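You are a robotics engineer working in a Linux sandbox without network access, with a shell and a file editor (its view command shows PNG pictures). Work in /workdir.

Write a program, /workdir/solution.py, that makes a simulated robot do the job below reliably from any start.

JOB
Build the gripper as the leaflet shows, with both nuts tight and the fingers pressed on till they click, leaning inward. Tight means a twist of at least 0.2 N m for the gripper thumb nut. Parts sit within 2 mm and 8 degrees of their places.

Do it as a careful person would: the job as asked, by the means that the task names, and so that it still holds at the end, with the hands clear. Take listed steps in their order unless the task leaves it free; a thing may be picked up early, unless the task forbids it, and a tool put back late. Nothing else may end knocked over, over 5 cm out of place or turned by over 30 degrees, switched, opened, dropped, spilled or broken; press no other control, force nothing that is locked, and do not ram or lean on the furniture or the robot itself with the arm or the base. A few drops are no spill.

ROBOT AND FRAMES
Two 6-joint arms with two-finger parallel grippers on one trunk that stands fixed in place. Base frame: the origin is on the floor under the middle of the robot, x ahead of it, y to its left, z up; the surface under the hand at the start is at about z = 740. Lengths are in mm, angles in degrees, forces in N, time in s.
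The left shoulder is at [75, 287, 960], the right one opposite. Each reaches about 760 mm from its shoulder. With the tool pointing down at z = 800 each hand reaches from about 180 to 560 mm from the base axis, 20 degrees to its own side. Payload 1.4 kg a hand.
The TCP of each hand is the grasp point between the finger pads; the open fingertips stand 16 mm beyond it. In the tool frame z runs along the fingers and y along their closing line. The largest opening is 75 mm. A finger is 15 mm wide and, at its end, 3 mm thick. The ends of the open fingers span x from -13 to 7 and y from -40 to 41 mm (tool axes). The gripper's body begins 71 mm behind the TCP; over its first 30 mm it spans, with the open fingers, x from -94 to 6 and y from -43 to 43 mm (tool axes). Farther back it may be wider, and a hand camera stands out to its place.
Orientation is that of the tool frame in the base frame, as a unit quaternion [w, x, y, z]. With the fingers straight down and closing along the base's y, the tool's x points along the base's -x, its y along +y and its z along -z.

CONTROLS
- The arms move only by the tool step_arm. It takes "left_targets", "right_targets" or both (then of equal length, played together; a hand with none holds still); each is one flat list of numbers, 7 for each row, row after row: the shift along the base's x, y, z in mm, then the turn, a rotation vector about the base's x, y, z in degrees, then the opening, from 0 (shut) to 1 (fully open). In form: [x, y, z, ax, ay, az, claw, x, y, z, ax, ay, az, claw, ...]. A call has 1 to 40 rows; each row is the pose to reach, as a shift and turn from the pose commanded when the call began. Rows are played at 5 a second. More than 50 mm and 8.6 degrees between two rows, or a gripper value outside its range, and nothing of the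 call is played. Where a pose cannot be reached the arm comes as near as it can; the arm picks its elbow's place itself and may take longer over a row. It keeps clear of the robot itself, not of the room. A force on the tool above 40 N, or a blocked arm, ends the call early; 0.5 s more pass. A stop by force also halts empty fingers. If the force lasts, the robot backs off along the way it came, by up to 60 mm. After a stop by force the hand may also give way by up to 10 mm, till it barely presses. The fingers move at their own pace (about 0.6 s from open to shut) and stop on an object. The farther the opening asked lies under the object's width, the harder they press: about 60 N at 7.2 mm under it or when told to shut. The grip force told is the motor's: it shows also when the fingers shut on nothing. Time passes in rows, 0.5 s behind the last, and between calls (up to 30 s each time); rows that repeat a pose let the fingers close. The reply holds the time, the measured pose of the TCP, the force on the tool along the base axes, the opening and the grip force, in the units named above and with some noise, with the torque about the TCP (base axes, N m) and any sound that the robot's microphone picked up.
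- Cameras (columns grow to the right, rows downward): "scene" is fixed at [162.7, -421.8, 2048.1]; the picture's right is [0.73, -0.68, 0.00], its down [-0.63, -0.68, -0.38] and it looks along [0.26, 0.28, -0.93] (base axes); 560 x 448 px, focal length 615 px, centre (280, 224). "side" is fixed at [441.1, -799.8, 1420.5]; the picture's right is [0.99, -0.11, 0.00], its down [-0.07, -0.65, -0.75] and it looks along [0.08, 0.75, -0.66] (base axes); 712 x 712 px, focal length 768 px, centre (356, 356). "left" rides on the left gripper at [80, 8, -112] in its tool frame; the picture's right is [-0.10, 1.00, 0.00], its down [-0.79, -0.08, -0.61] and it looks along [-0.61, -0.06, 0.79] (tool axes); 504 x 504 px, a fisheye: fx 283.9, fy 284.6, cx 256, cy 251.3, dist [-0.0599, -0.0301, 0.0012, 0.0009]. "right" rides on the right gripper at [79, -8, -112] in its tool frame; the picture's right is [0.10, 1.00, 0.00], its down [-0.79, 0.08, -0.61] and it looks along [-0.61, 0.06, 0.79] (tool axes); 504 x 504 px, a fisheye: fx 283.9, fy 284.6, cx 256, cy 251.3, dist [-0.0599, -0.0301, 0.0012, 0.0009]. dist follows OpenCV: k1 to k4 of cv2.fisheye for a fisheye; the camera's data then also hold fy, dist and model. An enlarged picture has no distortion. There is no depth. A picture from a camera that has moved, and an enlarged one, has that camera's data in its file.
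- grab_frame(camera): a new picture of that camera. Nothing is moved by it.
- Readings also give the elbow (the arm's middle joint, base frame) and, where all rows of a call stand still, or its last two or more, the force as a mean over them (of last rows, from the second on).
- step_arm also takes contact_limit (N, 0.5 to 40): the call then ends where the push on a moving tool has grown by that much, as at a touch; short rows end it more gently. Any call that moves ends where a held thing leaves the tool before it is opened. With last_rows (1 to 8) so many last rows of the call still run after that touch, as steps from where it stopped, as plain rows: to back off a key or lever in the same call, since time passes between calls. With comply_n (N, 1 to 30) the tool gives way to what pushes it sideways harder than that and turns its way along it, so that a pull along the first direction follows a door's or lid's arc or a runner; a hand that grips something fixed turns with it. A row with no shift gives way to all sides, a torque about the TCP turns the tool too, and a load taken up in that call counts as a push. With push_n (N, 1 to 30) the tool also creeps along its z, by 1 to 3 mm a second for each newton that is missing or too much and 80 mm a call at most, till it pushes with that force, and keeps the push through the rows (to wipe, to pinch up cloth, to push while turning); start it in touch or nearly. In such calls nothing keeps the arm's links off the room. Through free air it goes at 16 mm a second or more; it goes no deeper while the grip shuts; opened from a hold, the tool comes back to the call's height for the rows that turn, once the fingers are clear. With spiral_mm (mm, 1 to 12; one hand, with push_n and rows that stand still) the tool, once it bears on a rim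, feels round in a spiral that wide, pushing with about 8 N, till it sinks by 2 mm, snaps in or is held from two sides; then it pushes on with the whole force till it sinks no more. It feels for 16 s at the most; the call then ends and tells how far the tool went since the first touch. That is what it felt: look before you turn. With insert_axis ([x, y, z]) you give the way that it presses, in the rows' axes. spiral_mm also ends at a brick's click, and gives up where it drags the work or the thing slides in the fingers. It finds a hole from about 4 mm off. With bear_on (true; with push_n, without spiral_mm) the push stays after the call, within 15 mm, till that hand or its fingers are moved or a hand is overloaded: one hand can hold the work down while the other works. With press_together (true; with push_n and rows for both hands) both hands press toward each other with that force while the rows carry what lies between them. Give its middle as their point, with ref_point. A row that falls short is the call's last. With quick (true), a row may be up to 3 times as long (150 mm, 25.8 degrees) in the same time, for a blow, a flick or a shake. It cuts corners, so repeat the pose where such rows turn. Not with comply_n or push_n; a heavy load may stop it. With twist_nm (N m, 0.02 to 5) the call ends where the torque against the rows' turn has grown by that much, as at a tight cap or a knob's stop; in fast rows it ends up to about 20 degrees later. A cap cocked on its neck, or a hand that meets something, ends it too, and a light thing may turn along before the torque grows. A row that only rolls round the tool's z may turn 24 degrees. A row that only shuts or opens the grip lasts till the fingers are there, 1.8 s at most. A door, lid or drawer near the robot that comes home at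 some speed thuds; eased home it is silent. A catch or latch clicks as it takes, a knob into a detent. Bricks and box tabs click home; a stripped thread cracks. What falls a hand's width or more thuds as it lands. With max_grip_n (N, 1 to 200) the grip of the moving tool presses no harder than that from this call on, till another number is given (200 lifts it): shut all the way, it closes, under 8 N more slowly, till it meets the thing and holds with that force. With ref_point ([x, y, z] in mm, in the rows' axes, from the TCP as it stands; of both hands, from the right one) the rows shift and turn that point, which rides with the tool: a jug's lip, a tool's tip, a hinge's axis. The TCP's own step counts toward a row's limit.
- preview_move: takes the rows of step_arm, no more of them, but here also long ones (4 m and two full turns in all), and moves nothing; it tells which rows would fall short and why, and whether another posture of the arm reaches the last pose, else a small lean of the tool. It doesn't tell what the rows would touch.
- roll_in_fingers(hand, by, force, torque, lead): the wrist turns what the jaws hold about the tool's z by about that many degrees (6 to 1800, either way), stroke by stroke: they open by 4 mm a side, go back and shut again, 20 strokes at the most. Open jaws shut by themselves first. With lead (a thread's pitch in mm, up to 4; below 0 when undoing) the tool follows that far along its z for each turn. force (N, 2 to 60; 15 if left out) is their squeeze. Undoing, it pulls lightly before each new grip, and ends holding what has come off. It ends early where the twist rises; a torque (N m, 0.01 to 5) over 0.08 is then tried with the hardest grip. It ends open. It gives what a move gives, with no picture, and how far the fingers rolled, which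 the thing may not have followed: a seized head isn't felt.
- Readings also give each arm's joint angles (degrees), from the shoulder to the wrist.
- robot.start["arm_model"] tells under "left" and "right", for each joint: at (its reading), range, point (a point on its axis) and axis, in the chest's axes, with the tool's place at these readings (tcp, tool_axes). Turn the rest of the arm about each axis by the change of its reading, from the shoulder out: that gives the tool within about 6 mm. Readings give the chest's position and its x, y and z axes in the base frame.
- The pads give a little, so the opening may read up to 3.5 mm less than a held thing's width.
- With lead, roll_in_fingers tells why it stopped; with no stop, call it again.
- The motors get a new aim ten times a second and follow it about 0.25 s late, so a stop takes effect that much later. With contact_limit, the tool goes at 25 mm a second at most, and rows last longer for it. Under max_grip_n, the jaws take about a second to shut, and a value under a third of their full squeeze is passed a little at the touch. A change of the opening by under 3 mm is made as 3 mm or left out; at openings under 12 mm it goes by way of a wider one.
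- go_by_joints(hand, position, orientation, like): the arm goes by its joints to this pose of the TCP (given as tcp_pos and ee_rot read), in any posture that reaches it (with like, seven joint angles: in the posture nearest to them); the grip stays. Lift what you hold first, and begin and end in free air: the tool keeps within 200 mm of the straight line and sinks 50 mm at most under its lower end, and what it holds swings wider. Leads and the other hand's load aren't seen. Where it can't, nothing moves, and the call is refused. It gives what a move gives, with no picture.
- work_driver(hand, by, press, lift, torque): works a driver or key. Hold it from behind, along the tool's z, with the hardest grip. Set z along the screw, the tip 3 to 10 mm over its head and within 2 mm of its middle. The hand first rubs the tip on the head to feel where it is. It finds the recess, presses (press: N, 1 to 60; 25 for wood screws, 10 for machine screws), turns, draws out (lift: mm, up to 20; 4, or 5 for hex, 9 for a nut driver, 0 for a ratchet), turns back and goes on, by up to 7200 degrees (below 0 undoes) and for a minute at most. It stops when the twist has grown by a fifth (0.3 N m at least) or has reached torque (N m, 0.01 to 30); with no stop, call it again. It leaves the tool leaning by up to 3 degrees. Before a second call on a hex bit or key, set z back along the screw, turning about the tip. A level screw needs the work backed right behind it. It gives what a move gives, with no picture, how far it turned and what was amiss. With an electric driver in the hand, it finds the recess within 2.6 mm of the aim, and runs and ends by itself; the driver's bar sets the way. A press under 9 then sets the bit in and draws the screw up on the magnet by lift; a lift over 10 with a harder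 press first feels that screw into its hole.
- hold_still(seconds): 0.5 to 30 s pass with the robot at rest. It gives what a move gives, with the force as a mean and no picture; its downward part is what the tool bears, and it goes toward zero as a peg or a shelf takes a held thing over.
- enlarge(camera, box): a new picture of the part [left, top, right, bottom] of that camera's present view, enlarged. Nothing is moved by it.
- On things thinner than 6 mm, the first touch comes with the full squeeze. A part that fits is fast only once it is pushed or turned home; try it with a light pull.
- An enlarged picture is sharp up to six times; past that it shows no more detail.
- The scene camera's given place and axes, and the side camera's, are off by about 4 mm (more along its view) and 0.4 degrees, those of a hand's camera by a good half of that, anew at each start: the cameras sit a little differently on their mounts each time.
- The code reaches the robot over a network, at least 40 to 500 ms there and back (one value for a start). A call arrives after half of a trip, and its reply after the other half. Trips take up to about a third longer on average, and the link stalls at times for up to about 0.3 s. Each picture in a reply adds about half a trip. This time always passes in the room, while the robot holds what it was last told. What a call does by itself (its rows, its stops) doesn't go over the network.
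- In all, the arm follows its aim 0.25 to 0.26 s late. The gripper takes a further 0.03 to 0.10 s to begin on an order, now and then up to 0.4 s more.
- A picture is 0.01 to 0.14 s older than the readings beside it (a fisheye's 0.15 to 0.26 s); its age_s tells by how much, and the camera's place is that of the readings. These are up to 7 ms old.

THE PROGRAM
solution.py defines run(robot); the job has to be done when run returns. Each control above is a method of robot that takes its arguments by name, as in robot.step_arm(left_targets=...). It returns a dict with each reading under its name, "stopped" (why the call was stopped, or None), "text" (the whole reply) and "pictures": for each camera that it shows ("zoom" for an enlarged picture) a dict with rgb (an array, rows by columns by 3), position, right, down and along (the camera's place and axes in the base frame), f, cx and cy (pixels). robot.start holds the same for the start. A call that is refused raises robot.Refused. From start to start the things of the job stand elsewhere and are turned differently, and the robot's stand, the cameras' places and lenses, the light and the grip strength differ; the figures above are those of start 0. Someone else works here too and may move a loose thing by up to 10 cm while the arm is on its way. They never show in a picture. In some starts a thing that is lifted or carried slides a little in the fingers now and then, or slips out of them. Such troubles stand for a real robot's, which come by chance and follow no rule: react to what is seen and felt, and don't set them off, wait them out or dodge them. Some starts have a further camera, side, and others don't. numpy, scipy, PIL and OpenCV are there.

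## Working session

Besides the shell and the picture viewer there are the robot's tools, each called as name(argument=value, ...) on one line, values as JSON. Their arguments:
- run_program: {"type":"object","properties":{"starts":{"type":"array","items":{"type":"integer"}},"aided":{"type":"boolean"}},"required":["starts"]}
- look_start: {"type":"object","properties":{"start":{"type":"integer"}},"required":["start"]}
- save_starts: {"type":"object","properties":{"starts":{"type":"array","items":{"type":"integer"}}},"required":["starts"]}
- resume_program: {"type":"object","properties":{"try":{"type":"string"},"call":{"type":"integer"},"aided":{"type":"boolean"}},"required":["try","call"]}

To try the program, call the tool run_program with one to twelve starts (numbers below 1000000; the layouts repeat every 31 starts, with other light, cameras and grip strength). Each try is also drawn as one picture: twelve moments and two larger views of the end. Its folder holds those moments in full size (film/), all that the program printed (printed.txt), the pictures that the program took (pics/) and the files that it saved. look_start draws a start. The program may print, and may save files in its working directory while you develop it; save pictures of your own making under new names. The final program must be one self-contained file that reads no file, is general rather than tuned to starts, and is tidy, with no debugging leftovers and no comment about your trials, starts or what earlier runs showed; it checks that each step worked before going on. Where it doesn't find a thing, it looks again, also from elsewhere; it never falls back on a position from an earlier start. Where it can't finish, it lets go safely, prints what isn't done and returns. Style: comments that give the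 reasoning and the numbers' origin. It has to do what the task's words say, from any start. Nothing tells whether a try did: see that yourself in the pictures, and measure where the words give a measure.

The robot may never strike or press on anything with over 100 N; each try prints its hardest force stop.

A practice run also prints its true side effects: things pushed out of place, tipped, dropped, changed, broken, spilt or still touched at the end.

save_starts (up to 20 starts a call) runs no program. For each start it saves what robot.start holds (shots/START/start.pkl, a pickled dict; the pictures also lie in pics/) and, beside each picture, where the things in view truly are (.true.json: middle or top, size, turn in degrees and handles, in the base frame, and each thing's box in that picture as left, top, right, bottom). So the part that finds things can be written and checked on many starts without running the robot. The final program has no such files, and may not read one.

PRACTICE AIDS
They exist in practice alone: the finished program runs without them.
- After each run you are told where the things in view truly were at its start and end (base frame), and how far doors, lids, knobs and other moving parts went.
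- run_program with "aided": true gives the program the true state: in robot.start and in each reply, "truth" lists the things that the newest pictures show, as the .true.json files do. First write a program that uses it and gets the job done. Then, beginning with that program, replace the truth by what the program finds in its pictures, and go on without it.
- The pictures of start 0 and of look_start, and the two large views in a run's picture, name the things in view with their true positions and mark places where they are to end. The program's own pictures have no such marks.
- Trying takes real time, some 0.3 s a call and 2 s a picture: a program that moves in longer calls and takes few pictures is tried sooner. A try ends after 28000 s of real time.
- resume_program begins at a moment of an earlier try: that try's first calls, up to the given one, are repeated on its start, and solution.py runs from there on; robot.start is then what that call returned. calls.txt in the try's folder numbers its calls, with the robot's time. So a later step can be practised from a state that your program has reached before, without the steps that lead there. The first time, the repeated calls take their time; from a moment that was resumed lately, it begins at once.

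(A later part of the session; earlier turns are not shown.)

```bash
cd /workdir && cat src/g_arm.py
```

```text
from f_belief import *
# ---------------------------------------------------------------------------------------------
# An arm: where its tool truly is, and how to get it to a true pose in spite of soft joints
# ---------------------------------------------------------------------------------------------
class Trouble(Exception):
    """A step went wrong and has to be begun anew."""


class Slipped(Trouble):
    pass


class Stopped(Trouble):
    pass


def take_picture(robot, camera, box=None):
    if box is None:
        return Picture(robot.grab_frame(camera=camera)["pictures"][camera])
    return Picture(robot.enlarge(camera=camera, box=[float(round(v)) for v in box])["pictures"]["zoom"])


class Onlooker:
    """A camera that is fixed in the room."""

    def __init__(self, robot, name, belief):
        self.robot, self.name, self.lens = robot, name, Picture(robot.start["pictures"][name])
        self.camera = Frame(belief, None, self.lens.told, doubts(4, 4, 8, 0.4, 0.4, 0.4))

    def shoot(self, box=None):
        return take_picture(self.robot, self.name, box)

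    def zoom(self, points):
        size = self.lens.size
        pixels = self.lens.project(apply(inv(self.camera.pose), points))
        half = size / 2 * np.clip((np.ptp(pixels, axis=0) / size).max(), 1 / 6, 1)
        middle = np.clip((pixels.min(0) + pixels.max(0)) / 2, half, size - half)
        return self.shoot(np.r_[middle - half, middle + half])

    def tiles(self, points):
        """Pictures that together show these points with some 1.5 pixels to the mm."""
        ahead = apply(inv(self.camera.pose), points)
        pixels = self.lens.project(ahead)
        pixels = pixels[self.lens.shows(pixels, 0)]
        size = self.lens.size / np.clip(1.5 * np.median(ahead[:, 2]) / self.lens.focal[0], 1, 6)
        first = np.minimum(pixels.min(0), self.lens.size - size)
        last = np.maximum(pixels.max(0) - size, first)
        counts = np.ceil((last - first) / (0.94 * size)).astype(int) + 1
        corners = np.array(list(product(*map(np.linspace, first, last, counts))))
        return [self.shoot(np.r_[corner, corner + size]) for corner in corners
                if np.all((pixels >= corner) & (pixels <= corner + size), 1).any()]


WANDER = 0.04         # degrees: what the model of the flaws leaves unexplained in a joint
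PLAY = 0.15           # degrees: the usual backlash to either side
# Friction holds a joint till its aim leads by a good deal more than these degrees, to either side;
# then it jumps by some 0.4 degrees, which for the elbow is 3 mm at the tool.
STICKING = np.array([0.06, 0.65, 0.2, 0.22, 0.1, 0.18])
STRAIGHTEST = 22.0    # the least that the elbow is to read; it is straight at 14 degrees
ROW_MM, ROW_DEGREES = 30.0, 7.0      # well within what a row may take
# The robot keeps its hands off its stand. As preview_move tells, that acts like a block that ends
# at this x and z, and like these balls round the hand: x, y, z in the tool frame, and radius.
STAND_X, STAND_Z = 174.0, 857.0
PARK_RADIUS = 230.0
JAW_POINT = np.array([PAD_X, 0, JAW_END])
HAND_BALLS = np.array([[-44, 0, -80, 58], [0, 0, 0, 28], [85, 0, -120, 10], [-44, 0, -165, 23]])


class Arm:
    def __init__(self, robot, hand, belief):
        self.robot, self.hand, self.belief = robot, hand, belief
        self.chain = Chain(robot.start, hand)
        self.side = 1 if hand == "left" else -1
        # The flaws, sized from camera views in many postures: each link is off by a millimetre or
        # two, each joint's zero by some degrees, and each joint sags under load and has backlash.
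        links = [block_diag(doubts(1.3, 1.3, 1.3), doubts(0.3, 0.3, 0.3) + 3 ** 2 * np.outer(a, a))
                 for a in self.chain.axes]
        self.span = belief.add(block_diag(*links, doubts(1, 1, 1, 0.3, 0.3, 0.3),
                                          doubts(0.01, 0.1, 0.1, 0.4, 0.4, 0.4), doubts(*[PLAY] * 6)))
        self.wander = belief.add(doubts(*[WANDER] * 6))
        self.lens = Picture(robot.start["pictures"][hand])
        self.mount = inv(self.chain.tool) @ self.lens.told
        self.camera = Frame(belief, self, self.mount, doubts(2.5, 2.5, 4, 0.3, 0.3, 0.3))
        self.is_calibrated = False
        self.q, self.aim = self.chain.at.copy(), self.chain.at.copy()
        self.slack = np.zeros(6)      # where each joint lies in its backlash, from -1 to 1
        self.width = self.opening = min(robot.start[hand + "_width"], MOST_OPENING)
        self.wound = np.zeros(6)      # where each joint's aim lies within STICKING
        self.pressed, self.free, self.deepest = 0.0, self.lead, np.inf
        self.held_width, self.load, self.point = None, 0.0, JAW_POINT
        self.is_adrift = False        # after a stop the robot's aim is known only roughly
        self.shyness = 20.0           # mm kept from the stand: the readings are off by that much
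        self.reply, self.heard = robot.start, []
        self.set_park(0.0)

    def set_park(self, aside):
        """It waits over the mat, with the hand so many mm to the outside of its shoulder."""
        turn = rot(Z * self.side * np.degrees(np.arcsin(aside / PARK_RADIUS)))
        self.parked = pose(self.chain.shoulder * [1, 1, 0] + turn @ [PARK_RADIUS, 0, 990], turn @ rot(Y * 180))

    # ----- where the tool truly is

    def torques(self, q):
        """Gravity's torque on each joint in N m, from a rough guess of the links' masses in kg."""
        links = self.chain.links(q)
        at = [link[:3, 3] / 1000 for link in links]
        masses = [(1, (at[1] + at[2]) / 2, 1.5), (2, (at[2] + at[3]) / 2, 1.0), (3, at[4], 0.5),
                  (4, at[5], 0.4), (5, apply(links[6], [-44, 0, -90]) / 1000, 0.8), (5, at[6], self.load)]
        moments = np.array([sum(kg * (where - at[j]) for last, where, kg in masses if last >= j)
                            for j in range(6)])
        axes = np.array([link[:3, :3] @ axis for link, axis in zip(links, self.chain.axes)])
        return np.sum(np.cross(moments, -9.81 * Z) * axes, 1)

    def links(self, q):
        flaws = self.belief.mean[self.span].reshape(9, 6)
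        extra = flaws[7] * self.torques(q) + flaws[8] * self.slack + self.belief.mean[self.wander]
        return self.chain.links(q + extra, flaws[:7])

    @property
    def pose(self):
        return self.links(self.q)[-1]

    def rates(self, at):
        links, back = self.links(self.q), inv(at)
        joints = self.chain.jacobian(links, at)
        out = np.zeros((6, len(self.belief.mean)))
        out[:, self.span] = np.hstack([carried(back @ link) for link in links]
                                      + [joints * self.torques(self.q), joints * self.slack])
        out[:, self.wander] = joints
        return out

    @property
    def offsets(self):
        """By how many degrees the joints truly stand beyond their readings."""
        return self.chain.inverse(self.pose)[0] - self.q

    def joints_for(self, tool):
        """The readings at which the tool is truly at that pose, or as near as the arm gets."""
        q = self.chain.inverse(tool)[0] - self.offsets
        low, high = (self.chain.limits + [1.5, -1.5]).T
        low[2] = STRAIGHTEST
        q, is_free = np.clip(q, low, high), np.ones(6, bool)
        for _ in range(6):
            links = self.links(q)
            rates = self.chain.jacobian(links, links[-1]) * is_free
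            miss = gap(np.eye(4), inv(links[-1]) @ tool)
            wanted = q + np.linalg.solve(rates.T @ rates + 0.001 * np.eye(6), rates.T @ miss)
            q = np.clip(wanted, low, high)
            is_free &= q == wanted
        return q

    def strain(self, tools, offsets=None):
        """A cost for tool poses near the stand or the end of a joint or of the reach; inf beyond."""
        q, bend = self.chain.inverse(tools)
        offsets = self.offsets if offsets is None else offsets
        q, bend = q - offsets, np.minimum(bend, bend - offsets[2])
        room = np.minimum(q - self.chain.limits[:, 0], self.chain.limits[:, 1] - q).min(-1)
        balls = tools[..., ::2, :3] @ HAND_BALLS[:, :3].T + tools[..., ::2, 3:] - [[STAND_X], [STAND_Z]]
        spare = (np.linalg.norm(np.maximum(balls, 0), axis=-2) - HAND_BALLS[:, 3]).min(-1) - self.shyness
        cost = (np.maximum(34 - bend, 0) + np.maximum(14 - room, 0) + np.maximum(20 - spare, 0)) / 3
        # Folded up tighter than 135 degrees, the hand nears the arm's own base.
        # A hand with its wrist takes up some 105 mm to all sides of its TCP.
        apart = np.linalg.norm(tools[..., :2, 3] - self.other.parked[:2, 3], axis=-1)
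        return np.where((bend > 16) & (bend < 135) & (room > 5) & (spare > 0) & (apart > 230), cost, np.inf)

    def take_joints(self, q):
        change = q - self.q
        self.q = q
        self.slack = np.clip(self.slack - change / PLAY, -1, 1)
        kept = np.exp(-np.abs(change) / 6 - norm(change) / 30)
        self.belief.fade(self.wander, kept, doubts(*WANDER * np.sqrt(1 - kept ** 2)))

    def read(self, reply):
        """The joint angles come rounded to 0.1 degree; the TCP's reading makes them finer."""
        self.reply, self.width = reply, reply[self.hand + "_width"]
        self.heard += [line for line in reply["text"].splitlines() if line.startswith("heard")]
        w, x, y, z = reply[self.hand + "_ee_rot"]
        told = pose(reply[self.hand + "_tcp_pos"], Rotation.from_quat([x, y, z, w]).as_matrix())
        q = np.array(reply[self.hand + "_joint angles"], float)[JOINTS]
        links = self.chain.links(q)
        weights = 1 / np.array([0.08, 0.08, 0.08, 0.05, 0.05, 0.05])
        rates = self.chain.jacobian(links, links[-1]) * weights[:, None]
        miss = gap(np.eye(4), inv(links[-1]) @ told) * weights
        self.take_joints(q + np.linalg.solve(rates.T @ rates + np.eye(6) / 0.04 ** 2, rates.T @ miss))

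    @property
    def force(self):
        return np.array(self.reply[self.hand + "_wrist_force"])

    @property
    def twist(self):
        """The torque on the tool about the upright."""
        return self.reply[self.hand + "_wrist_torque"][2]

    def shoot(self, box=None):
        picture = take_picture(self.robot, self.hand, box)
        q, bend = self.chain.inverse(picture.told @ inv(self.mount))
        if bend > 20:
            self.take_joints(q)
        return picture

    def zoom(self, points):
        """A picture that is filled by these points of the room. From row 345 down the camera sees
        only its own hand, and near its rim the lens gives no enlargement."""
        size = self.lens.size
        pixels = np.clip(self.lens.project(apply(inv(self.camera.pose), points)), 60, (size[0] - 60, 345))
        half = np.clip(np.ptp(pixels, axis=0).max() / 2 + 14, 42, 190)
        middle = np.clip((pixels.min(0) + pixels.max(0)) / 2, half + 40, size - half - 40)
        return self.shoot(np.r_[middle - half, middle + half])

    # ----- moving

    def play(self, aims, opening=None, pace=1.0, rest=0, **options):
        """Leads the joints' aim through these, in rows as long as pace allows, and rests some rows."""
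        if opening is not None:
            self.opening = float(np.clip(opening, 0, MOST_OPENING))
        path = [self.aim]
        for aim in aims:
            start = path[-1]
            tools = [self.chain.forward(start + (aim - start) * s) for s in (0, 0.25, 0.5, 0.75, 1)]
            longest = max(max(norm(g[:3]) / ROW_MM, norm(g[3:]) / ROW_DEGREES)
                          for g in map(gap, tools, tools[1:]))
            count = max(1, int(np.ceil(4 * longest / pace)))
            path += [start + (aim - start) * (k + 1) / count for k in range(count)]
        path = path[1:] + path[-1:] * rest
        if pace > 1:
            options["quick"] = True
        for first in range(0, len(path), 40):
            rows, origin = path[first:first + 40], self.chain.forward(self.aim)
            for change in np.diff([self.aim, *rows], axis=0):
                self.wound = np.clip(self.wound + change, -STICKING, STICKING)
            targets = [float(v) for q in rows
                       for v in (*gap(origin, self.chain.forward(q)), self.opening / MOST_OPENING)]
            self.read(self.robot.step_arm(**{self.hand + "_targets": targets}, **options))
            is_short = "out of reach" in self.reply["text"]
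            self.aim = rows[-1]
            if self.reply["stopped"] or is_short:
                self.aim, self.wound, self.is_adrift = self.q.copy(), np.zeros(6), True
            self.pressed, self.free, self.deepest = 0.0, self.lead, np.inf
            # The pads give by up to 3.5 mm.
            if self.held_width and self.width < max(self.held_width - 5, self.held_width / 4):
                raise Slipped("it slipped out of the fingers")
            if self.reply["stopped"]:
                raise Stopped(f"the {self.hand} arm was stopped: {self.reply['stopped']}")
            if is_short:
                self.shyness += 10
                raise Trouble(f"the {self.hand} arm doesn't reach there")

    def renew_aim(self):
        """go_by_joints takes a pose of the room, so after it the robot's aim is known again."""
        aim = self.aim if self.load else self.q
        tool = self.chain.forward(aim)
        x, y, z, w = Rotation.from_matrix(tool[:3, :3]).as_quat().tolist()
        try:
            self.read(self.robot.go_by_joints(hand=self.hand, position=tool[:3, 3].tolist(),
                                              orientation=[w, x, y, z], like=np.insert(aim, 2, 0).tolist()))
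        except self.robot.Refused:
            return
        self.aim, self.is_adrift = aim, bool(self.reply["stopped"])

    def follow(self, tools, **options):
        """Moves the aim as the tool would have to move, which keeps the lead that the joints'
        friction takes up."""
        self.play([self.aim + self.joints_for(tool) - self.q for tool in tools], **options)

    def glide(self, tool, **options):
        """To a true pose along a straight line."""
        start = self.pose
        way = gap(start, tool)
        count = int(np.ceil(max(norm(way[:3]) / 12, norm(way[3:]) / 5, 1)))
        self.follow([moved(start, way * (k + 1) / count) for k in range(count)], **options)

    @property
    def pitch_axis(self):
        return self.links(self.q)[1][:3, :3] @ self.chain.axes[1]

    def miss(self, tool, way=Z):
        """What is left to a pose, at the jaws' ends or the held thing's foot: how far down against
        that way, and the rest. Turns under 0.3 degrees are let be: the wrist sticks that much."""
        miss = gap(self.pose @ pose(self.point), tool @ pose(self.point))
        left = -miss[2] / way[2]
        return left, np.r_[miss[:3] + left * way, miss[3:] - np.clip(miss[3:], -0.3, 0.3)]

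    @property
    def height(self):
        return apply(self.chain.forward(self.q), self.point)[2]

    def nudge(self, tool, down, way=Z, give=0.0, gain=0.6):
        """One short step of the aim: so far down, and aside toward that pose. The elbow has the
        roughest jumps, so it gets to its last angle early and then rests, for which the tool's
        pitch may give by so many degrees.

        Force readings drown in the joints' friction, so a touch is told by the aim running ahead:
        pressed counts by how many mm (0.3 to 1.3 N each) since the tool last went down freely."""
        left, aside = self.miss(tool, way)
        links, axis = self.links(self.q), np.r_[way, 0, 0, 0]
        to_joints = np.linalg.inv(self.chain.jacobian(links, pose(apply(links[-1], self.point))))
        step = to_joints @ (aside * np.repeat([gain, min(gain, 0.4)], 3) - down * axis)
        if give:
            pitching = to_joints[:, 3:] @ self.pitch_axis
            whole = to_joints[2] @ (aside - left * axis)
            spared = abs(pitching[2]) * give * (0.4 if left > 8 else 1)
            elbow = (whole - np.clip(whole, -spared, spared)) * np.clip(abs(down) / max(left - 8, 1), 0.4, 0.9)
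            elbow = np.clip(elbow, np.clip(STRAIGHTEST + 2 - self.q[2], -2.5, 0), 2.5)
            step += pitching * np.clip((elbow - step[2]) / pitching[2], -3, 3)
        pressed, free, deepest = self.pressed, self.free, min(self.deepest, self.height)
        # A joint that is to turn back first has to be led across its sticking.
        self.play([self.aim + step + (np.abs(step) > 0.03) * (np.sign(step) * STICKING - self.wound)])
        pressed += down - 2 * max(deepest - self.height, 0)
        if pressed > 0:
            self.pressed, self.free, self.deepest = pressed, free, min(deepest, self.height)

    @property
    def gain(self):
        """A tool that bears on something doesn't follow sideways, and would jump once it is freed."""
        return 0.6 * np.clip(1.5 - self.pressed / 6, 0, 1)

    def approach(self, tool, height, within, way=Z, give=1.0):
        """Down through free air to that height over a pose, steering by the readings. It keeps
        higher while it is off."""
        idle = 0
        for _ in range(30):
            left, aside = self.miss(tool, way)
            left, turn = left - height, np.cross(aside[3:], self.pitch_axis)
            off = max(norm(aside[:3]), 0.7 * norm(turn))
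            if left < 1.0 and off < within + 0.3 * max(idle - 2, 0):
                return
            if self.pressed > 18 or idle > 10:
                break
            down = np.clip(min(0.6 * left + 0.6, left - 0.5 * (off - within)), 0, 8 if self.pressed < 6 else 2.5)
            # A joint that sticks needs more and more.
            self.nudge(tool, down, way, give, max(self.gain, 0.3) + 0.15 * min(idle, 3))
            idle += left < 1.0
        self.ease()
        raise Trouble(f"something is in the {self.hand} hand's way")

    def lower(self, tool, patience, step=1.5, play=0.0, way=Z, give=1.0):
        """Goes down to a pose in short steps, or till the tool is pressed on something by patience
        mm, and tells if it is. It doesn't steer against misses smaller than play."""
        while self.pressed < patience:
            left, aside = self.miss(tool, way)
            if left < 0.5:
                return False
            gain = self.gain * max(0.0, 1 - play / max(norm(aside[:3]), 1e-9))
            self.nudge(tool, min(step, max(1.5, 0.5 * left)), way, give, gain)
        return True

    def back_off(self, tool, height):
        """Up till it is that high over a pose."""
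        for _ in range(4):
            left = self.miss(tool)[0]
            if left < height:
                self.nudge(shifted(tool, Z * (height + 2)), left - height - 2, give=1)

    def ease(self):
        """Takes back the push that has built up."""
        if self.pressed:
            self.relax(self.free)

    @property
    def lead(self):
        return self.aim - self.q, self.wound

    def relax(self, lead):
        """Gives the joints' aim a lead over their readings that it had before."""
        self.play([self.q + lead[0]])
        self.wound, self.free = lead[1], lead

    def open(self, opening):
        self.held_width, self.load, self.point = None, 0.0, JAW_POINT
        self.play([self.aim], opening, rest=1, max_grip_n=200)

    def shut(self, force):
        self.play([self.aim], 0, rest=2, max_grip_n=force)

    def settle(self):
        """Unwinds the joints, so that a jolt doesn't make one jump."""
        self.play([self.aim - 1.5 * self.wound])
```

```bash
cd /workdir && cat src/d_parts.py src/f_belief.py dev.py build.py src/header.txt
```

```text
from c_view import *
# ---------------------------------------------------------------------------------------------
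# The kit. Sizes in mm, measured by fitting these shapes to enlarged pictures of the parts.
# Each frame has z up as the part is built in, with its origin in the part's underside.
# ---------------------------------------------------------------------------------------------
STUD_X = 66.0
TOOTH_PITCH = np.pi * 1.5      # module 1.5: the pinion has 16 teeth and is 27 mm across


def plate(height, holes):
    """The guide frame and the cover share the body's outline and its two stud holes."""
    for_studs = [cylinder(x, 0, 8.8, 0, height) for x in (-STUD_X, STUD_X)]
    return Shape([box(-76, 76, -29, 29, 0, height, 4, 0.3)], holes + for_studs, pitch=3)


def slider():
    """Its origin lies under the post; the rack runs toward -x."""
    teeth = [Prism([[x - 1.7, 13.87], [x - 0.5, 10.5], [x + 0.5, 10.5], [x + 1.7, 13.87]], 0, 10)
             for x in -9.55 - TOOTH_PITCH * np.arange(9)]
    return Shape([box(-7, 7, -8, 13.87, 0, 10), box(-51, 7, 13.87, 22, 0, 10),
                  box(-6.6, 6.6, -7, 7, 10, 17.8, 0.8, 0.8),
                  box(-5.4, 5.4, -6, 6, 17.8, 30.8, 1, 1)] + teeth, pitch=1.5)


def pinion():
    tooth = [[9.6, -1.55], [13.4, -0.52], [13.4, 0.52], [9.6, 1.55]]
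    teeth = [Prism(tooth, 0, 10, frame=level(0, 0, 0, 22.5 * k)) for k in range(16)]
    return Shape([cylinder(0, 0, 20.25, 0, 10)] + teeth, [cylinder(0, 0, 6.3, 0, 10)], pitch=2.5)


def finger():
    """Its origin lies under the socket; it leans toward -x."""
    on_edge = pose(turn=np.c_[X, Z, -Y])
    bend = [[-9, 20], [9, 20], [-2, 36], [-14, 36], [-14, 30]]
    return Shape([box(-9, 9, -10, 10, 0, 20, 0.4, 0.3), Prism(bend, -10, 10, 0, 0.3, on_edge),
                  box(-11, -5, -7, 7, 36, 57, 1, 1)], [box(-5.8, 5.8, -6.4, 6.4, 0, 14)],
                 [box(-9, 9, -10, 10, 14.1, 14.11)], pitch=1.5)


def tip():
    """Its wide faces are ribbed, and on its narrow ones a groove runs under its top."""
    lines = [box(-6.55, 6.55, -8, 8, z, z + 3) for z in (4.7, 10.7, 16.7)] + [box(-5, 5, -10.5, 10.5, 22.1, 22.2)]
    return Shape([box(-6.55, 6.55, -10.5, 10.5, 0, 26, 1.6, 1.6)], [box(-3.3, 3.3, -7.3, 7.3, 0, 22)],
                 lines, seam_scale=1.7, pitch=1.5)


SHAPES = {
    "body": Shape([box(-76, 76, -29, 29, 8, 40, 4, 0.3), cylinder(0, 0, 83.8, 0.3, 7.3, 0.8)]
                  + [cylinder(x, 0, 7.85, 40, 88.3, 1.6) for x in (-STUD_X, STUD_X)],
                  [box(-30.4, 10.4, -10.4, 10.4, 16, 40)], pitch=3),
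    "servo": Shape([box(-20, 20, -10, 10, 0, 35.7, 1, 1), cylinder(10, 0, 5.8, 35.7, 52, 1.5)],
                   seams=[box(-20.1, 20.1, -10.1, 10.1, 12.3, 24.2, 1)]),
    "spacer": Shape([cylinder(0, 0, 16, 0, 12, 0.5)], [cylinder(0, 0, 8.8, 0, 12)]),
    "frame": plate(16.5, [box(-41, 41, -22.4, 22.4, 6, 16.5), cylinder(0, 0, 9, 0, 6)]),
    "pinion": pinion(),
    "slider": slider(),
    "cover": plate(5.8, [box(x, x + 29.6, -7.5, 7.5, 0, 5.8) for x in (-41.6, 12)]),
    "nut": Shape([cylinder(0, 0, 25.3, 4, 14), cylinder(0, 0, 14, 0, 4)],
                 [cylinder(0, 0, 9.6, 9, 14)]),
    "finger": finger(),
    "tip": tip(),
    "tray": Shape([box(-120, 120, -125, 125, 0, 12, 10, 1)],
                  [box(-117, 117, -122, 122, 4, 12, 8)], pitch=6),
}

# The robot's hand in its tool frame, measured the same way.
MOST_OPENING = 75.0
JAW_END = 16.0       # the jaws end this far beyond the TCP
PAD_X = -1.0         # the middle of their ends


def jaw(side, sections, **options):
    """Sections are (z, back x, front x, thickness); the pad lies in y = 0."""
    rings = [[[x, side * y, z] for x in (back, front) for y in (0, thick)]
             for z, back, front, thick in sections]
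    return Shape([Solid(a + b) for a, b in zip(rings, rings[1:])], **options)


def jaw_stress(points):
    """Only the short edge at its end tells how far out a jaw is; the pad's front edge hardly shows."""
    x, y, z = points.T
    return np.where(x < 5.3, 1, np.where(z > JAW_END - 0.1, 8, np.abs(y) > 0.1))


JAW_SECTIONS = [(JAW_END, -5.9, 5.4, 2.85), (-11.2, -29.1, 5.55, 7.55), (-50, -51.7, 6.2, 23.1)]
JAWS = {side: jaw(side, JAW_SECTIONS) for side in (-1, 1)}
JAW_OUTLINES = {side: jaw(side, JAW_SECTIONS, pitch=1, stress=jaw_stress) for side in (-1, 1)}
JAW_ROOTS = {side: jaw(side, [(-44, -48, 7, 21), (-58, -94, 7, 25), (-71, -94, 7, 25)], pitch=12)
             for side in (-1, 1)}
PALM = Shape([box(-94, 8, -50, 50, -105, -62), box(-94, -10, -34, 34, -200, -105)], pitch=12)
CAMERA_ARM = Shape([box(70, 104, -24, 24, -137, -102), box(-10, 70, -12, 12, -138, -112)], pitch=12)


def hand_shapes(tool, opening):
    """The hand as a list of (shape, pose)."""
    jaws = [(shapes[side], tool @ pose(Y * side * opening / 2))
            for shapes in (JAWS, JAW_ROOTS) for side in (-1, 1)]
    return jaws + [(PALM, tool), (CAMERA_ARM, tool)]


from e_kin import *
# ---------------------------------------------------------------------------------------------
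# What is known only roughly (the arms' flaws, the cameras' mounts, the things' places) is held in
# one extended Kalman filter, so that every picture improves all that it bears on.
# ---------------------------------------------------------------------------------------------
class Belief:
    def __init__(self):
        self.mean, self.cov = np.zeros(0), np.zeros((0, 0))

    def add(self, doubt):
        """Makes room for more unknowns and tells where they are."""
        first = len(self.mean)
        self.mean, self.cov = np.r_[self.mean, np.zeros(len(doubt))], block_diag(self.cov, doubt)
        return slice(first, len(self.mean))

    def fade(self, span, kept, doubt):
        """Some unknowns have drifted: a share of their values is kept, and doubt is added."""
        kept = np.broadcast_to(kept, len(doubt))
        self.mean[span] *= kept
        self.cov[span] *= kept[:, None]
        self.cov[:, span] *= kept
        self.cov[span, span] += doubt

    def replace(self, span, rates, doubt):
        """Some unknowns give way to new ones, which depend on all the old ones by these rates."""
        shared = rates @ self.cov
        self.cov[span], self.cov[:, span] = shared, shared.T
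        self.cov[span, span] = shared @ rates.T + doubt
        self.mean[span] = 0

    def learn(self, relation, noise, fit):
        """Takes in a fit. relation() gives the expected pose in the camera's frame and its rates."""
        before = self.mean.copy()
        for _ in range(3):
            where, rates = relation()
            doubt = rates @ self.cov @ rates.T + noise
            gain = self.cov @ np.linalg.solve(doubt, rates).T
            miss = gap(np.eye(4), inv(where) @ fit.where)
            self.mean = before + gain @ (miss + rates @ (self.mean - before))
        left = np.linalg.inv(np.linalg.inv(doubt) + fit.information)
        self.cov = self.cov - gain @ (doubt - left) @ gain.T
        self.cov = (self.cov + self.cov.T) / 2


class Frame:
    """A pose that rides with a parent (None: the room) and is known within some doubt."""

    def __init__(self, belief, parent, local, doubt):
        self.belief, self.span = belief, belief.add(doubt)
        self.parent, self.nominal = parent, local

    def put(self, parent, local, doubt):
        self.parent, self.nominal = parent, local
        self.belief.fade(self.span, 0.0, doubt)

    def hand_over(self, parent, place, kept, doubt):
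        """It now lies at that place of the room and rides with another parent. kept maps its old
        error against that parent to the new one, and doubt is added, both in the room's axes."""
        axes = carried(pose(turn=place[:3, :3]))
        rates = self.rates(place) - (parent.rates(place) if parent else 0)
        self.belief.replace(self.span, axes.T @ kept @ axes @ rates, axes.T @ doubt @ axes)
        self.parent, self.nominal = parent, inv(parent.pose) @ place if parent else place

    def in_own_axes(self, doubt, about):
        """A doubt that is given in the room's axes, with its turns about a point of the room."""
        rates = carried(inv(self.pose) @ pose(about))
        return rates @ doubt @ rates.T

    def blur(self, doubt):
        self.belief.fade(self.span, 1.0, doubt)

    @property
    def local(self):
        return self.nominal @ displaced(self.belief.mean[self.span])

    @property
    def pose(self):
        return self.parent.pose @ self.local if self.parent else self.local

    def rates(self, at):
        """How a frame that rides with this one, and now lies at that pose, moves with the unknowns."""
        out = self.parent.rates(at) if self.parent else np.zeros((6, len(self.belief.mean)))
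        out[:, self.span] += carried(inv(at) @ self.pose)
        return out


"""Development harness: logging, overlays, checkpoints."""
import sys, os, time, pickle, traceback
os.environ.setdefault('OMP_NUM_THREADS','1'); os.environ.setdefault('OPENBLAS_NUM_THREADS','1')
sys.path.insert(0,'/workdir/src'); sys.path.insert(0,'/workdir')
import importlib, glob
MODS=[importlib.import_module(os.path.basename(f)[:-3]) for f in sorted(glob.glob('/workdir/src/[a-z]_*.py'))]
globals().update({k:v for k,v in vars(MODS[-1]).items() if not k.startswith('__')})
import truth as TR
cv2.setNumThreads(1)
np.set_printoptions(precision=2,suppress=True,linewidth=200)
STATE={'calls':0,'t0':time.time(),'pic':0,'time':0,'truth':None,'log':None}
def fmt(w):
    if isinstance(w,(float,np.floating)): return '%.2f'%w
    if isinstance(w,np.ndarray): return '['+' '.join('%.2f'%v for v in w.ravel())+']'
    return str(w)
def note(*words):
    if STATE['log'] is None: STATE['log']=open('log.txt','a')
    STATE['log'].write('%d t%.0f r%.0f '%(STATE['calls'],STATE['time'],time.time()-STATE['t0'])+' '.join(map(fmt,words))+'\n'); STATE['log'].flush()
for m in MODS: m.note=note
class Proxy:
    def __init__(s,robot): s.__dict__['robot']=robot; s.__dict__['start']=robot.start; s.__dict__['Refused']=robot.Refused
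    def __getattr__(s,name):
        f=getattr(s.robot,name)
        def call(**k):
            if STATE['calls']>=STATE.get('cap',3000): raise RuntimeError('call cap')
            r=f(**k); STATE['calls']+=1; STATE['time']=r.get('time_s',STATE['time'])
            if r.get('truth'): STATE['truth']=r['truth']
            if name in('step_arm','hold_still'):
                for line in r['text'].split('\n'):
                    if not line.startswith(("stops so far","left_","right_","chest",'time_s','stopped','left joints allow','right joints allow')) and line.strip(): note('  TEXT',line[:260])
            if r.get('stopped'): note('  STOP',r['stopped'])
            return r
        return call
def overlay(picture,where,parts,screens,name,label=''):
    im=cv2.cvtColor(picture.rgb,cv2.COLOR_RGB2BGR).copy(); e=Edges(picture,where,parts,screens)
    if len(e):
        px,_=e.project(where); sure=e.match(where,1.3)[2]
        for p,s in zip(px,sure): cv2.circle(im,tuple(int(round(v*4)) for v in p),4,(0,255,0) if s>0.3 else (255,0,255),-1,cv2.LINE_AA,2)
    cv2.putText(im,label,(4,im.shape[0]-8),0,0.6,(0,255,255),2)
    os.makedirs('ov',exist_ok=True); cv2.imwrite('ov/%s.jpg'%name,im)
_measure=Scene.measure
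def measure(self,camera,pictures,thing,company=(),stray=None,*a,**k):
    before=inv(camera.pose)@thing.pose@pose(thing.shape.middle); t=time.process_time()
    fit=_measure(self,camera,pictures,thing,company,stray,*a,**k)
    after=inv(camera.pose)@thing.pose@pose(thing.shape.middle); STATE['pic']+=1; seems=self.relation(camera,thing)[0]
    R=camera.pose[:3,:3]; g=gap(before,after); g=np.r_[R@g[:3],R@g[3:]]
    rates=self.relation(camera,thing)[1]; Rt=thing.pose[:3,:3]; sd=np.sqrt(np.diag(Rt@rates[:3]@self.belief.cov@rates[:3].T@Rt.T))
    note('  m%d'%STATE['pic'],thing.name,'+%d'%len(company),'held' if isinstance(thing.parent,Arm) else '', 'q %.2f n %d'%(fit.quality,fit.count)+('' if fit else ' NONE'),'d',g,'sd',sd,'sw %.1f%%'%(100*self.belief.mean[thing.swell][0]),'cpu %.1f'%(time.process_time()-t))
    to=inv(camera.pose); parts=[(t.shape,inv(after)@to@t.pose) for t in (thing,*company)]
    screens=[(t.shape,to@t.pose) for t in self.things if t is not thing and t not in company]
    if isinstance(camera.parent,Arm): screens+=[(s,to@p) for s,p in hand_shapes(camera.parent.pose,camera.parent.width)[:-1]]
    overlay(pictures[0],seems,parts,[(sh,seems@inv(after)@p) for sh,p in screens],'%04d'%STATE['pic'],'%d %s %s'%(STATE['pic'],thing.name,'%.2f'%fit.quality if fit else 'NONE'))
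    return fit
Scene.measure=measure
_play=Arm.play
def play(self,*a,**k):
    p_before=self.pressed; p0=self.pose; aim0=self.chain.forward(self.aim)
    try: return _play(self,*a,**k)
    finally:
        with open('joints.txt','a') as f: f.write('%d %d %.2f '%(STATE['calls'],self.side,STATE['time'])+' '.join('%.3f'%v for v in (*self.q,*self.aim,*self.reply[self.hand+'_wrist_force'],*self.reply[self.hand+'_wrist_torque']))+'\n')
        if STATE.get('verbose',True):
            p=self.pose; note('    ',self.hand[0],'at',p[:3,3],'moved',gap(p0,p),'aim+',gap(aim0,self.chain.forward(self.aim))[:3],'lead',gap(self.chain.forward(self.q),self.chain.forward(self.aim))[:3],'p %.1f'%p_before,'w %.1f'%self.width,'F',np.array(self.reply[self.hand+'_wrist_force']),'T',np.array(self.reply[self.hand+'_wrist_torque']))
Arm.play=play
class Pick(pickle.Pickler):
    def persistent_id(s,o):
        if isinstance(o,Proxy): return 'robot'
        if isinstance(o,Kind): return 'kind:'+o.name
        if isinstance(o,Shape):
            for n,sh in SHAPES.items():
                if sh is o: return 'shape:'+n
def checkpoint(obj,label=''):
    os.makedirs('ck',exist_ok=True)
    with open('ck/%05d.pkl'%STATE['calls'],'wb') as f: Pick(f).dump((obj,{k:STATE[k] for k in('calls','pic','time')}))
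    note('CHECKPOINT',STATE['calls'],label)
def restore(robot,run,call):
    class Un(pickle.Unpickler):
        def persistent_load(s,p):
            return robot if p=='robot' else KINDS[p[5:]] if p.startswith('kind:') else SHAPES[p[6:]]
    obj,st=Un(open('/workdir/runs/%s/ck/%05d.pkl'%(run,call),'rb')).load(); STATE.update(st); return obj
def layout_of(robot):
    """Which of the saved layouts this start is (by the arms' start poses)."""
    best=[]
    for t in robot.start['truth']:
        if t['name']=='gripper body': c=np.array(t['centre'])
    for s in range(31):
        b=[t for t in TR.all_truth(s) if t['name']=='gripper body'][0]; best.append(norm(np.array(b['centre'])-c)+abs(wrap(b['yaw']-[t for t in robot.start['truth'] if t['name']=='gripper body'][0]['yaw'])))
    return int(np.argmin(best))
def true_gap(thing):
    """Nearest true thing of that name against the belief."""
    best=None
    for t in STATE['truth'] or []:
        if TR.NAMES.get(t['name'])==thing.name:
            d=norm(np.array(t['centre'])-apply(thing.pose,thing.shape.middle))
            if best is None or d<best[0]: best=(d,t)
    if best: note('  TRUTH',thing.name,best[1]['centre'],'yaw',best[1]['yaw'],'tilt',best[1]['tilt'],'z',best[1]['foot_top_z'],'belief',apply(thing.pose,thing.shape.middle),'yaw',yaw_of(thing.pose),'tilt',angle_between(thing.pose[:3,2],Z))
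def mark(scene,label): checkpoint(scene,label)
for m in MODS: m.mark=mark
def aided_scene(robot):
    sc=Scene(robot); s=layout_of(robot); note('layout',s)
    TR.fill(sc,TR.all_truth(s),0.6,1.0); return sc
def named(sc,name,parent=False): return [t for t in sc.things if t.name==name and (parent is False or t.parent is parent)]
def guarded(f):
    def run(robot):
        try: f(Proxy(robot))
        except Exception as e:
            note('EXC',traceback.format_exc()); print(repr(e)[:200])
        note('END'); print('calls',STATE['calls'],'real %.0f'%(time.time()-STATE['t0']),'cpu %.0f'%time.process_time())
    return run
"""Joins src/ into one self-contained file, without the development hooks."""
import glob, re, sys, ast
HEAD = open('/workdir/src/header.txt').read()
parts = []
for f in sorted(glob.glob('/workdir/src/[a-z]_*.py')):
    s = open(f).read()
    s = re.sub(r'^from [a-z]_\w+ import \*\n', '', s)
    s = re.sub(r'\n\ndef (note|mark)\(.*\):\n    pass\n?', '', s)
    s = re.sub(r'^ +(note|mark)\(.*\)\n', '', s, flags=re.M)
    parts.append(s.strip('\n'))
text = HEAD + '\n\n\n'.join(parts) + '\n\n\ndef run(robot):\n    work(Scene(robot))\n'
text = re.sub(r'\n{4,}', '\n\n\n', text)
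text = text.replace('def work(scene, first=0):', 'def work(scene):').replace('list(enumerate(steps))[first:]', 'enumerate(steps)')
ast.parse(text)
assert not re.search(r'\b(note|mark)\(', text)
open(sys.argv[1], 'w').write(text)
print(len(text.splitlines()), 'lines; longest', max(map(len, text.splitlines())))
"""Builds the rack-and-pinion gripper of the leaflet with two soft arms.

The arms' readings are off by millimetres and degrees, while the parts fit within half a millimetre.
So all fine work goes by the hand's camera: a model of each part is fitted to the edges in enlarged
pictures, and one Kalman filter ties together the arms' flaws, the cameras' mounts and the parts'
places. The body is set where both hands reach it. Each part is then gripped (and regripped on the
mat if need be), lined up with its mate in one picture, lowered with a light push, and looked at in
its seat. After any trouble the hands are cleared, all things are looked for anew, and the step is
begun again.
"""
```

```bash
cd /workdir && ls runs | tail -12 && cat lg.sh tl.sh && for r in 031_start1004 031_start1005 031_start1007 031_start1008; do echo $r; grep -E " m[0-9]+ body \+[0-9]+ " runs/$r/log.txt | awk '{for(i=1;i<=NF;i++) if($i=="q"){q=$(i+1); n=$(i+3)}; printf "%s:%s/%s ", $6, q, n}' | fold -w 220; echo; done
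```

```text
028_start1002
028_start996
029_start0
029_start1002
029_start993
029_start996
030_start1002
030_start996
031_start1004
031_start1005
031_start1007
031_start1008
#!/bin/bash
# usage: lg.sh run [from_call to_call] ; without moves
grep -v '^[0-9]* t[0-9]* r[0-9]*      [lr] at' runs/$1/log.txt | awk -v a=${2:-0} -v b=${3:-999999} '($1>=a && $1<=b) || $1 !~ /^[0-9]+$/' | grep -v "stops so far" | sed 's/ cpu [0-9.]*//; s/  */ /g'
#!/bin/bash
# usage: tl.sh run... ; insertion history
for r in "$@"; do echo == $r; python - runs/$r/log.txt <<'P'
import sys,re
out=''
for l in open(sys.argv[1]):
    w=l.split()
    if len(w)<5: continue
    v=[float(x) for x in re.findall(r'-?\d+\.\d+',l)]
    if w[3]=='touched':
        if not out: out='%s %s'%(w[0],w[4])
        out+=' (%.1f %.1f %.1f)'%tuple(v[:3])
    elif w[3]=='BUILT': print(out,'=>',w[5][0],'[%.1f %.1f %.1f | %.1f]'%(*v[:3],v[5]),'click'*(w[-1]=='True')); out=''
    elif w[3]=='TROUBLE': print(out,'TROUBLE',w[0],' '.join(w[4:14])); out=''
    elif w[3]=='CENTRE' or w[3:5]==['NUT','END']: print(out,' '.join(w[3:])[:150]); out=''
P
done
031_start1004
+0:0.74/320 +0:0.78/321 +0:0.79/349 +0:0.77/318 +0:0.77/303 +0:0.76/304 +0:0.81/333 +0:0.79/312 +0:0.68/140 +0:0.64/124 +0:0.66/108 +1:0.72/387 +1:0.72/498 +1:0.64/168 +1:0.65/153 +1:0.75/106 +2:0.71/521 +2:0.74/506 +2:0
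.59/171 +2:0.58/160 +2:0.62/149 +3:0.73/575 +3:0.72/170 +3:0.61/18 +3:0.67/32 +3:0.46/35 +3:0.59/28 +3:0.72/30 +3:0.66/35 +3:0.75/28 +3:0.50/28 +3:0.77/518 +3:0.67/272 +3:0.44/23 +3:0.65/35 +3:0.54/55 +4:0.69/320 +4:0.73
/373 +4:0.66/266 +4:0.68/266 +4:0.67/273 +5:0.66/417 +5:0.68/356 +5:0.74/143 +5:0.74/150 +5:0.66/157 +6:0.59/370 +6:0.62/407 +6:0.57/388 +6:0.59/402 +6:0.56/417 +7:0.63/457 +7:0.70/282 +7:0.65/148 +7:0.66/126 +7:0.63/120
 +8:0.64/204 +8:0.71/261 +8:0.49/284 +8:0.50/270 +8:0.55/261 +8:0.65/216 +8:0.65/219 +8:0.65/225 +8:0.64/234 +8:0.65/224 +8:0.63/229 +8:0.63/231 +8:0.63/231 +8:0.63/237 +8:0.31/231 +8:0.73/238 +8:0.29/263 +8:0.62/283 +8:
0.46/284 +8:0.65/294 +8:0.64/293 +8:0.64/293 
031_start1005
+0:0.73/342 +0:0.74/377 +0:0.74/369 +0:0.74/284 +0:0.73/258 +0:0.72/263 +0:0.76/357 +0:0.78/367 +0:0.72/194 +0:0.71/172 +0:0.68/160 +1:0.76/428 +1:0.71/412 +1:0.78/81 +1:0.78/75 +1:0.80/71 +2:0.70/323 +2:0.73/541 +2:0.61
/320 +2:0.60/318 +2:0.58/215 +3:0.71/566 +3:0.74/206 +3:0.68/34 +3:0.55/34 +3:0.64/45 +3:0.53/28 +3:0.46/33 +3:0.60/45 +4:0.66/315 +4:0.74/370 +4:0.67/280 +4:0.69/272 +4:0.67/284 +5:0.68/421 +5:0.69/346 +5:0.70/314 +5:0.
71/317 +5:0.71/319 +6:0.67/434 +6:0.69/391 +6:0.69/190 +6:0.67/194 +6:0.65/193 +6:0.66/184 +6:0.68/179 +6:0.63/183 +7:0.64/436 +7:0.61/318 +7:0.56/143 +7:0.54/121 +7:0.64/119 +8:0.69/200 +8:0.77/146 +8:0.63/185 +8:0.63/1
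63 +8:0.64/157 +8:0.67/187 +8:0.68/186 +8:0.67/178 +8:0.67/189 +8:0.66/181 +8:0.65/176 +8:0.66/170 +8:0.65/185 +8:0.65/170 +8:0.66/167 +9:0.68/242 +9:0.71/267 +9:0.59/261 +9:0.58/232 +9:0.57/236 +9:0.64/227 +9:0.64/210 +
9:0.64/213 +9:0.63/207 +9:0.63/208 +9:0.63/209 +9:0.62/203 +9:0.63/211 +9:0.62/211 +9:0.63/216 +9:0.62/215 +9:0.63/215 +9:0.62/211 +9:0.63/209 +9:0.63/221 +9:0.64/206 +9:0.62/213 +9:0.62/213 +9:0.62/217 +9:0.62/214 +9:0.
62/217 +9:0.62/214 +9:0.63/239 +9:0.63/221 +9:0.62/221 +9:0.62/223 +9:0.62/215 +9:0.63/213 +9:0.62/224 +9:0.62/225 +10:0.71/276 +10:0.63/211 +10:0.63/104 +10:0.68/108 +10:0.70/83 +11:0.69/201 +11:0.64/261 +11:0.68/120 +1
1:0.68/101 +11:0.68/84 +12:0.67/187 +12:0.63/246 +12:0.70/102 +12:0.70/104 +12:0.67/98 +13:0.72/166 +13:0.64/250 +13:0.67/144 +13:0.70/110 +13:0.65/115 +13:0.65/116 +13:0.59/108 +13:0.72/110 +13:0.67/109 +13:0.64/110 +13
:0.62/122 +13:0.59/106 +13:0.62/246 +13:0.66/149 +13:0.70/116 +13:0.60/109 +13:0.62/122 +13:0.60/122 +13:0.62/125 +13:0.59/122 +13:0.65/122 +13:0.62/137 +13:0.52/121 +13:0.61/253 +13:0.66/138 +13:0.66/124 +13:0.57/104 +1
4:0.56/129 +14:0.57/220 +14:0.61/235 
031_start1007
+0:0.70/332 +0:0.72/371 +0:0.72/366 +0:0.71/266 +0:0.69/261 +0:0.65/260 +0:0.74/356 +0:0.74/335 +0:0.64/167 +0:0.67/130 +0:0.61/122 +0:0.61/102 +1:0.69/373 +1:0.71/369 +1:0.66/293 +1:0.67/291 +1:0.65/178 +2:0.69/525 +2:0
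.68/453 +2:0.67/200 +2:0.67/195 +2:0.66/162 +3:0.68/553 +3:0.71/261 +3:0.68/36 +3:0.44/22 +3:0.61/25 +3:0.56/26 +3:0.75/21 +3:0.73/521 +3:0.68/198 +3:0.31/25 +3:0.31/27 +3:0.41/23 +3:0.33/21 +3:0.42/23 +3:0.25/20 +3:0.39
/20 +3:0.29/20 +3:0.41/24 +3:0.32/46 +3:0.62/338 +3:0.57/51 +3:0.57/52 +3:0.62/35 +3:0.57/55 +3:0.55/56 +3:0.54/57 +3:0.56/57 +3:0.55/35 +3:0.67/38 +3:0.64/29 +3:0.73/134 +3:0.71/37 +3:0.59/50 +3:0.59/61 +3:0.69/52 +4:0.
68/327 +4:0.69/379 +4:0.63/275 +4:0.64/270 +4:0.61/289 +5:0.64/420 +5:0.69/359 +5:0.67/124 +5:0.68/145 +5:0.55/157 +6:0.57/378 +6:0.60/406 +6:0.57/412 +6:0.58/409 +6:0.62/376 +7:0.63/459 +7:0.60/270 +7:0.57/135 +7:0.54/1
31 +7:0.57/122 +8:0.62/198 +8:0.64/259 +8:0.48/283 +8:0.47/253 +8:0.49/259 +8:0.57/220 +8:0.56/235 +8:0.57/229 +8:0.56/229 +8:0.56/228 +8:0.57/234 +8:0.57/233 +8:0.55/246 +8:0.58/226 +8:0.57/223 +9:0.67/267 +9:0.73/155 +
9:0.57/194 +9:0.57/166 +9:0.59/138 +9:0.63/182 +9:0.59/190 +9:0.62/191 +9:0.62/195 +9:0.62/186 +9:0.63/192 +9:0.62/182 +9:0.60/175 +9:0.61/193 +9:0.62/167 +10:0.65/230 +10:0.62/257 +10:0.57/114 +10:0.57/96 +10:0.56/79 +1
1:0.58/203 +11:0.60/248 +11:0.57/252 +11:0.57/108 +11:0.60/93 +11:0.56/80 +12:0.62/203 +12:0.58/259 +12:0.59/141 +12:0.56/144 +12:0.54/137 +13:0.66/177 +13:0.58/251 +13:0.63/99 +13:0.65/101 +13:0.65/87 +13:0.51/92 +13:0.
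63/87 +13:0.64/92 +13:0.56/88 +14:0.63/144 +14:0.65/232 +14:0.65/233 
031_start1008
+0:0.74/433 +0:0.76/365 +0:0.77/375 +0:0.76/292 +0:0.72/287 +0:0.75/290 +0:0.78/338 +0:0.72/381 +0:0.81/335 +0:0.68/128 +0:0.69/130 +0:0.64/103 +1:0.78/348 +1:0.77/499 +1:0.68/288 +1:0.68/267 +1:0.73/161 +2:0.76/519 +2:0
.75/498 +2:0.74/514 +2:0.64/160 +2:0.63/157 +2:0.66/150 +3:0.72/575 +3:0.75/184 +3:0.64/19 +3:0.60/32 +3:0.71/41 +3:0.44/27 +3:0.63/22 +3:0.71/20 +3:0.58/24 +3:0.60/24 +3:0.26/22 +3:0.58/24 +3:0.75/189 +3:0.51/17 +3:0.57
/49 +3:0.46/58 +3:0.66/56 +4:0.69/319 +4:0.76/365 +4:0.69/279 +4:0.69/276 +4:0.69/274 +4:0.68/294 +5:0.71/417 +5:0.68/353 +5:0.60/322 +5:0.65/324 +5:0.66/328 +5:0.64/332 +5:0.65/327 +5:0.62/324 +6:0.72/457 +6:0.66/481 +6
:0.60/357 +6:0.59/368 +6:0.61/394 +6:0.60/395 +7:0.68/463 +7:0.67/295 +7:0.60/144 +7:0.62/106 +7:0.64/119 +8:0.68/205 +8:0.65/263 +8:0.69/248 +8:0.54/245 +8:0.59/218 +8:0.56/220 +8:0.58/214 +8:0.55/223 +8:0.56/221 +8:0.5
7/218 +8:0.57/223 +8:0.58/223 +8:0.58/223 +8:0.71/255 +8:0.56/263 +8:0.56/239 +8:0.54/224 +8:0.63/212 +8:0.62/233 +8:0.62/224 +8:0.62/231 +8:0.63/239 +8:0.64/237 +8:0.62/239 +8:0.61/228 +8:0.60/234 +8:0.64/217 +9:0.31/28
0 +9:0.30/250 +9:0.65/269 +9:0.73/143 +9:0.56/152 +9:0.58/133 +9:0.63/113 +9:0.65/159 +9:0.65/155 +9:0.65/167 +9:0.63/165 +9:0.65/155 +9:0.67/158 +9:0.63/158 +9:0.64/160 +9:0.63/161 +9:0.63/169 +9:0.64/153 +9:0.66/151 +9
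:0.65/159 +9:0.66/157 +10:0.66/160 +10:0.65/246 +10:0.65/135 +10:0.67/133 +10:0.56/119 +11:0.66/214 +11:0.67/233 +11:0.66/117 +11:0.67/95 +11:0.63/84 +12:0.68/199 +12:0.62/255 +12:0.62/141 +12:0.64/153 +12:0.62/128 +13:0
.65/176 +13:0.73/230 +13:0.64/235 +13:0.69/117 +13:0.69/104 +13:0.67/103 +14:0.75/160 +14:0.73/229 +14:0.69/222 
```

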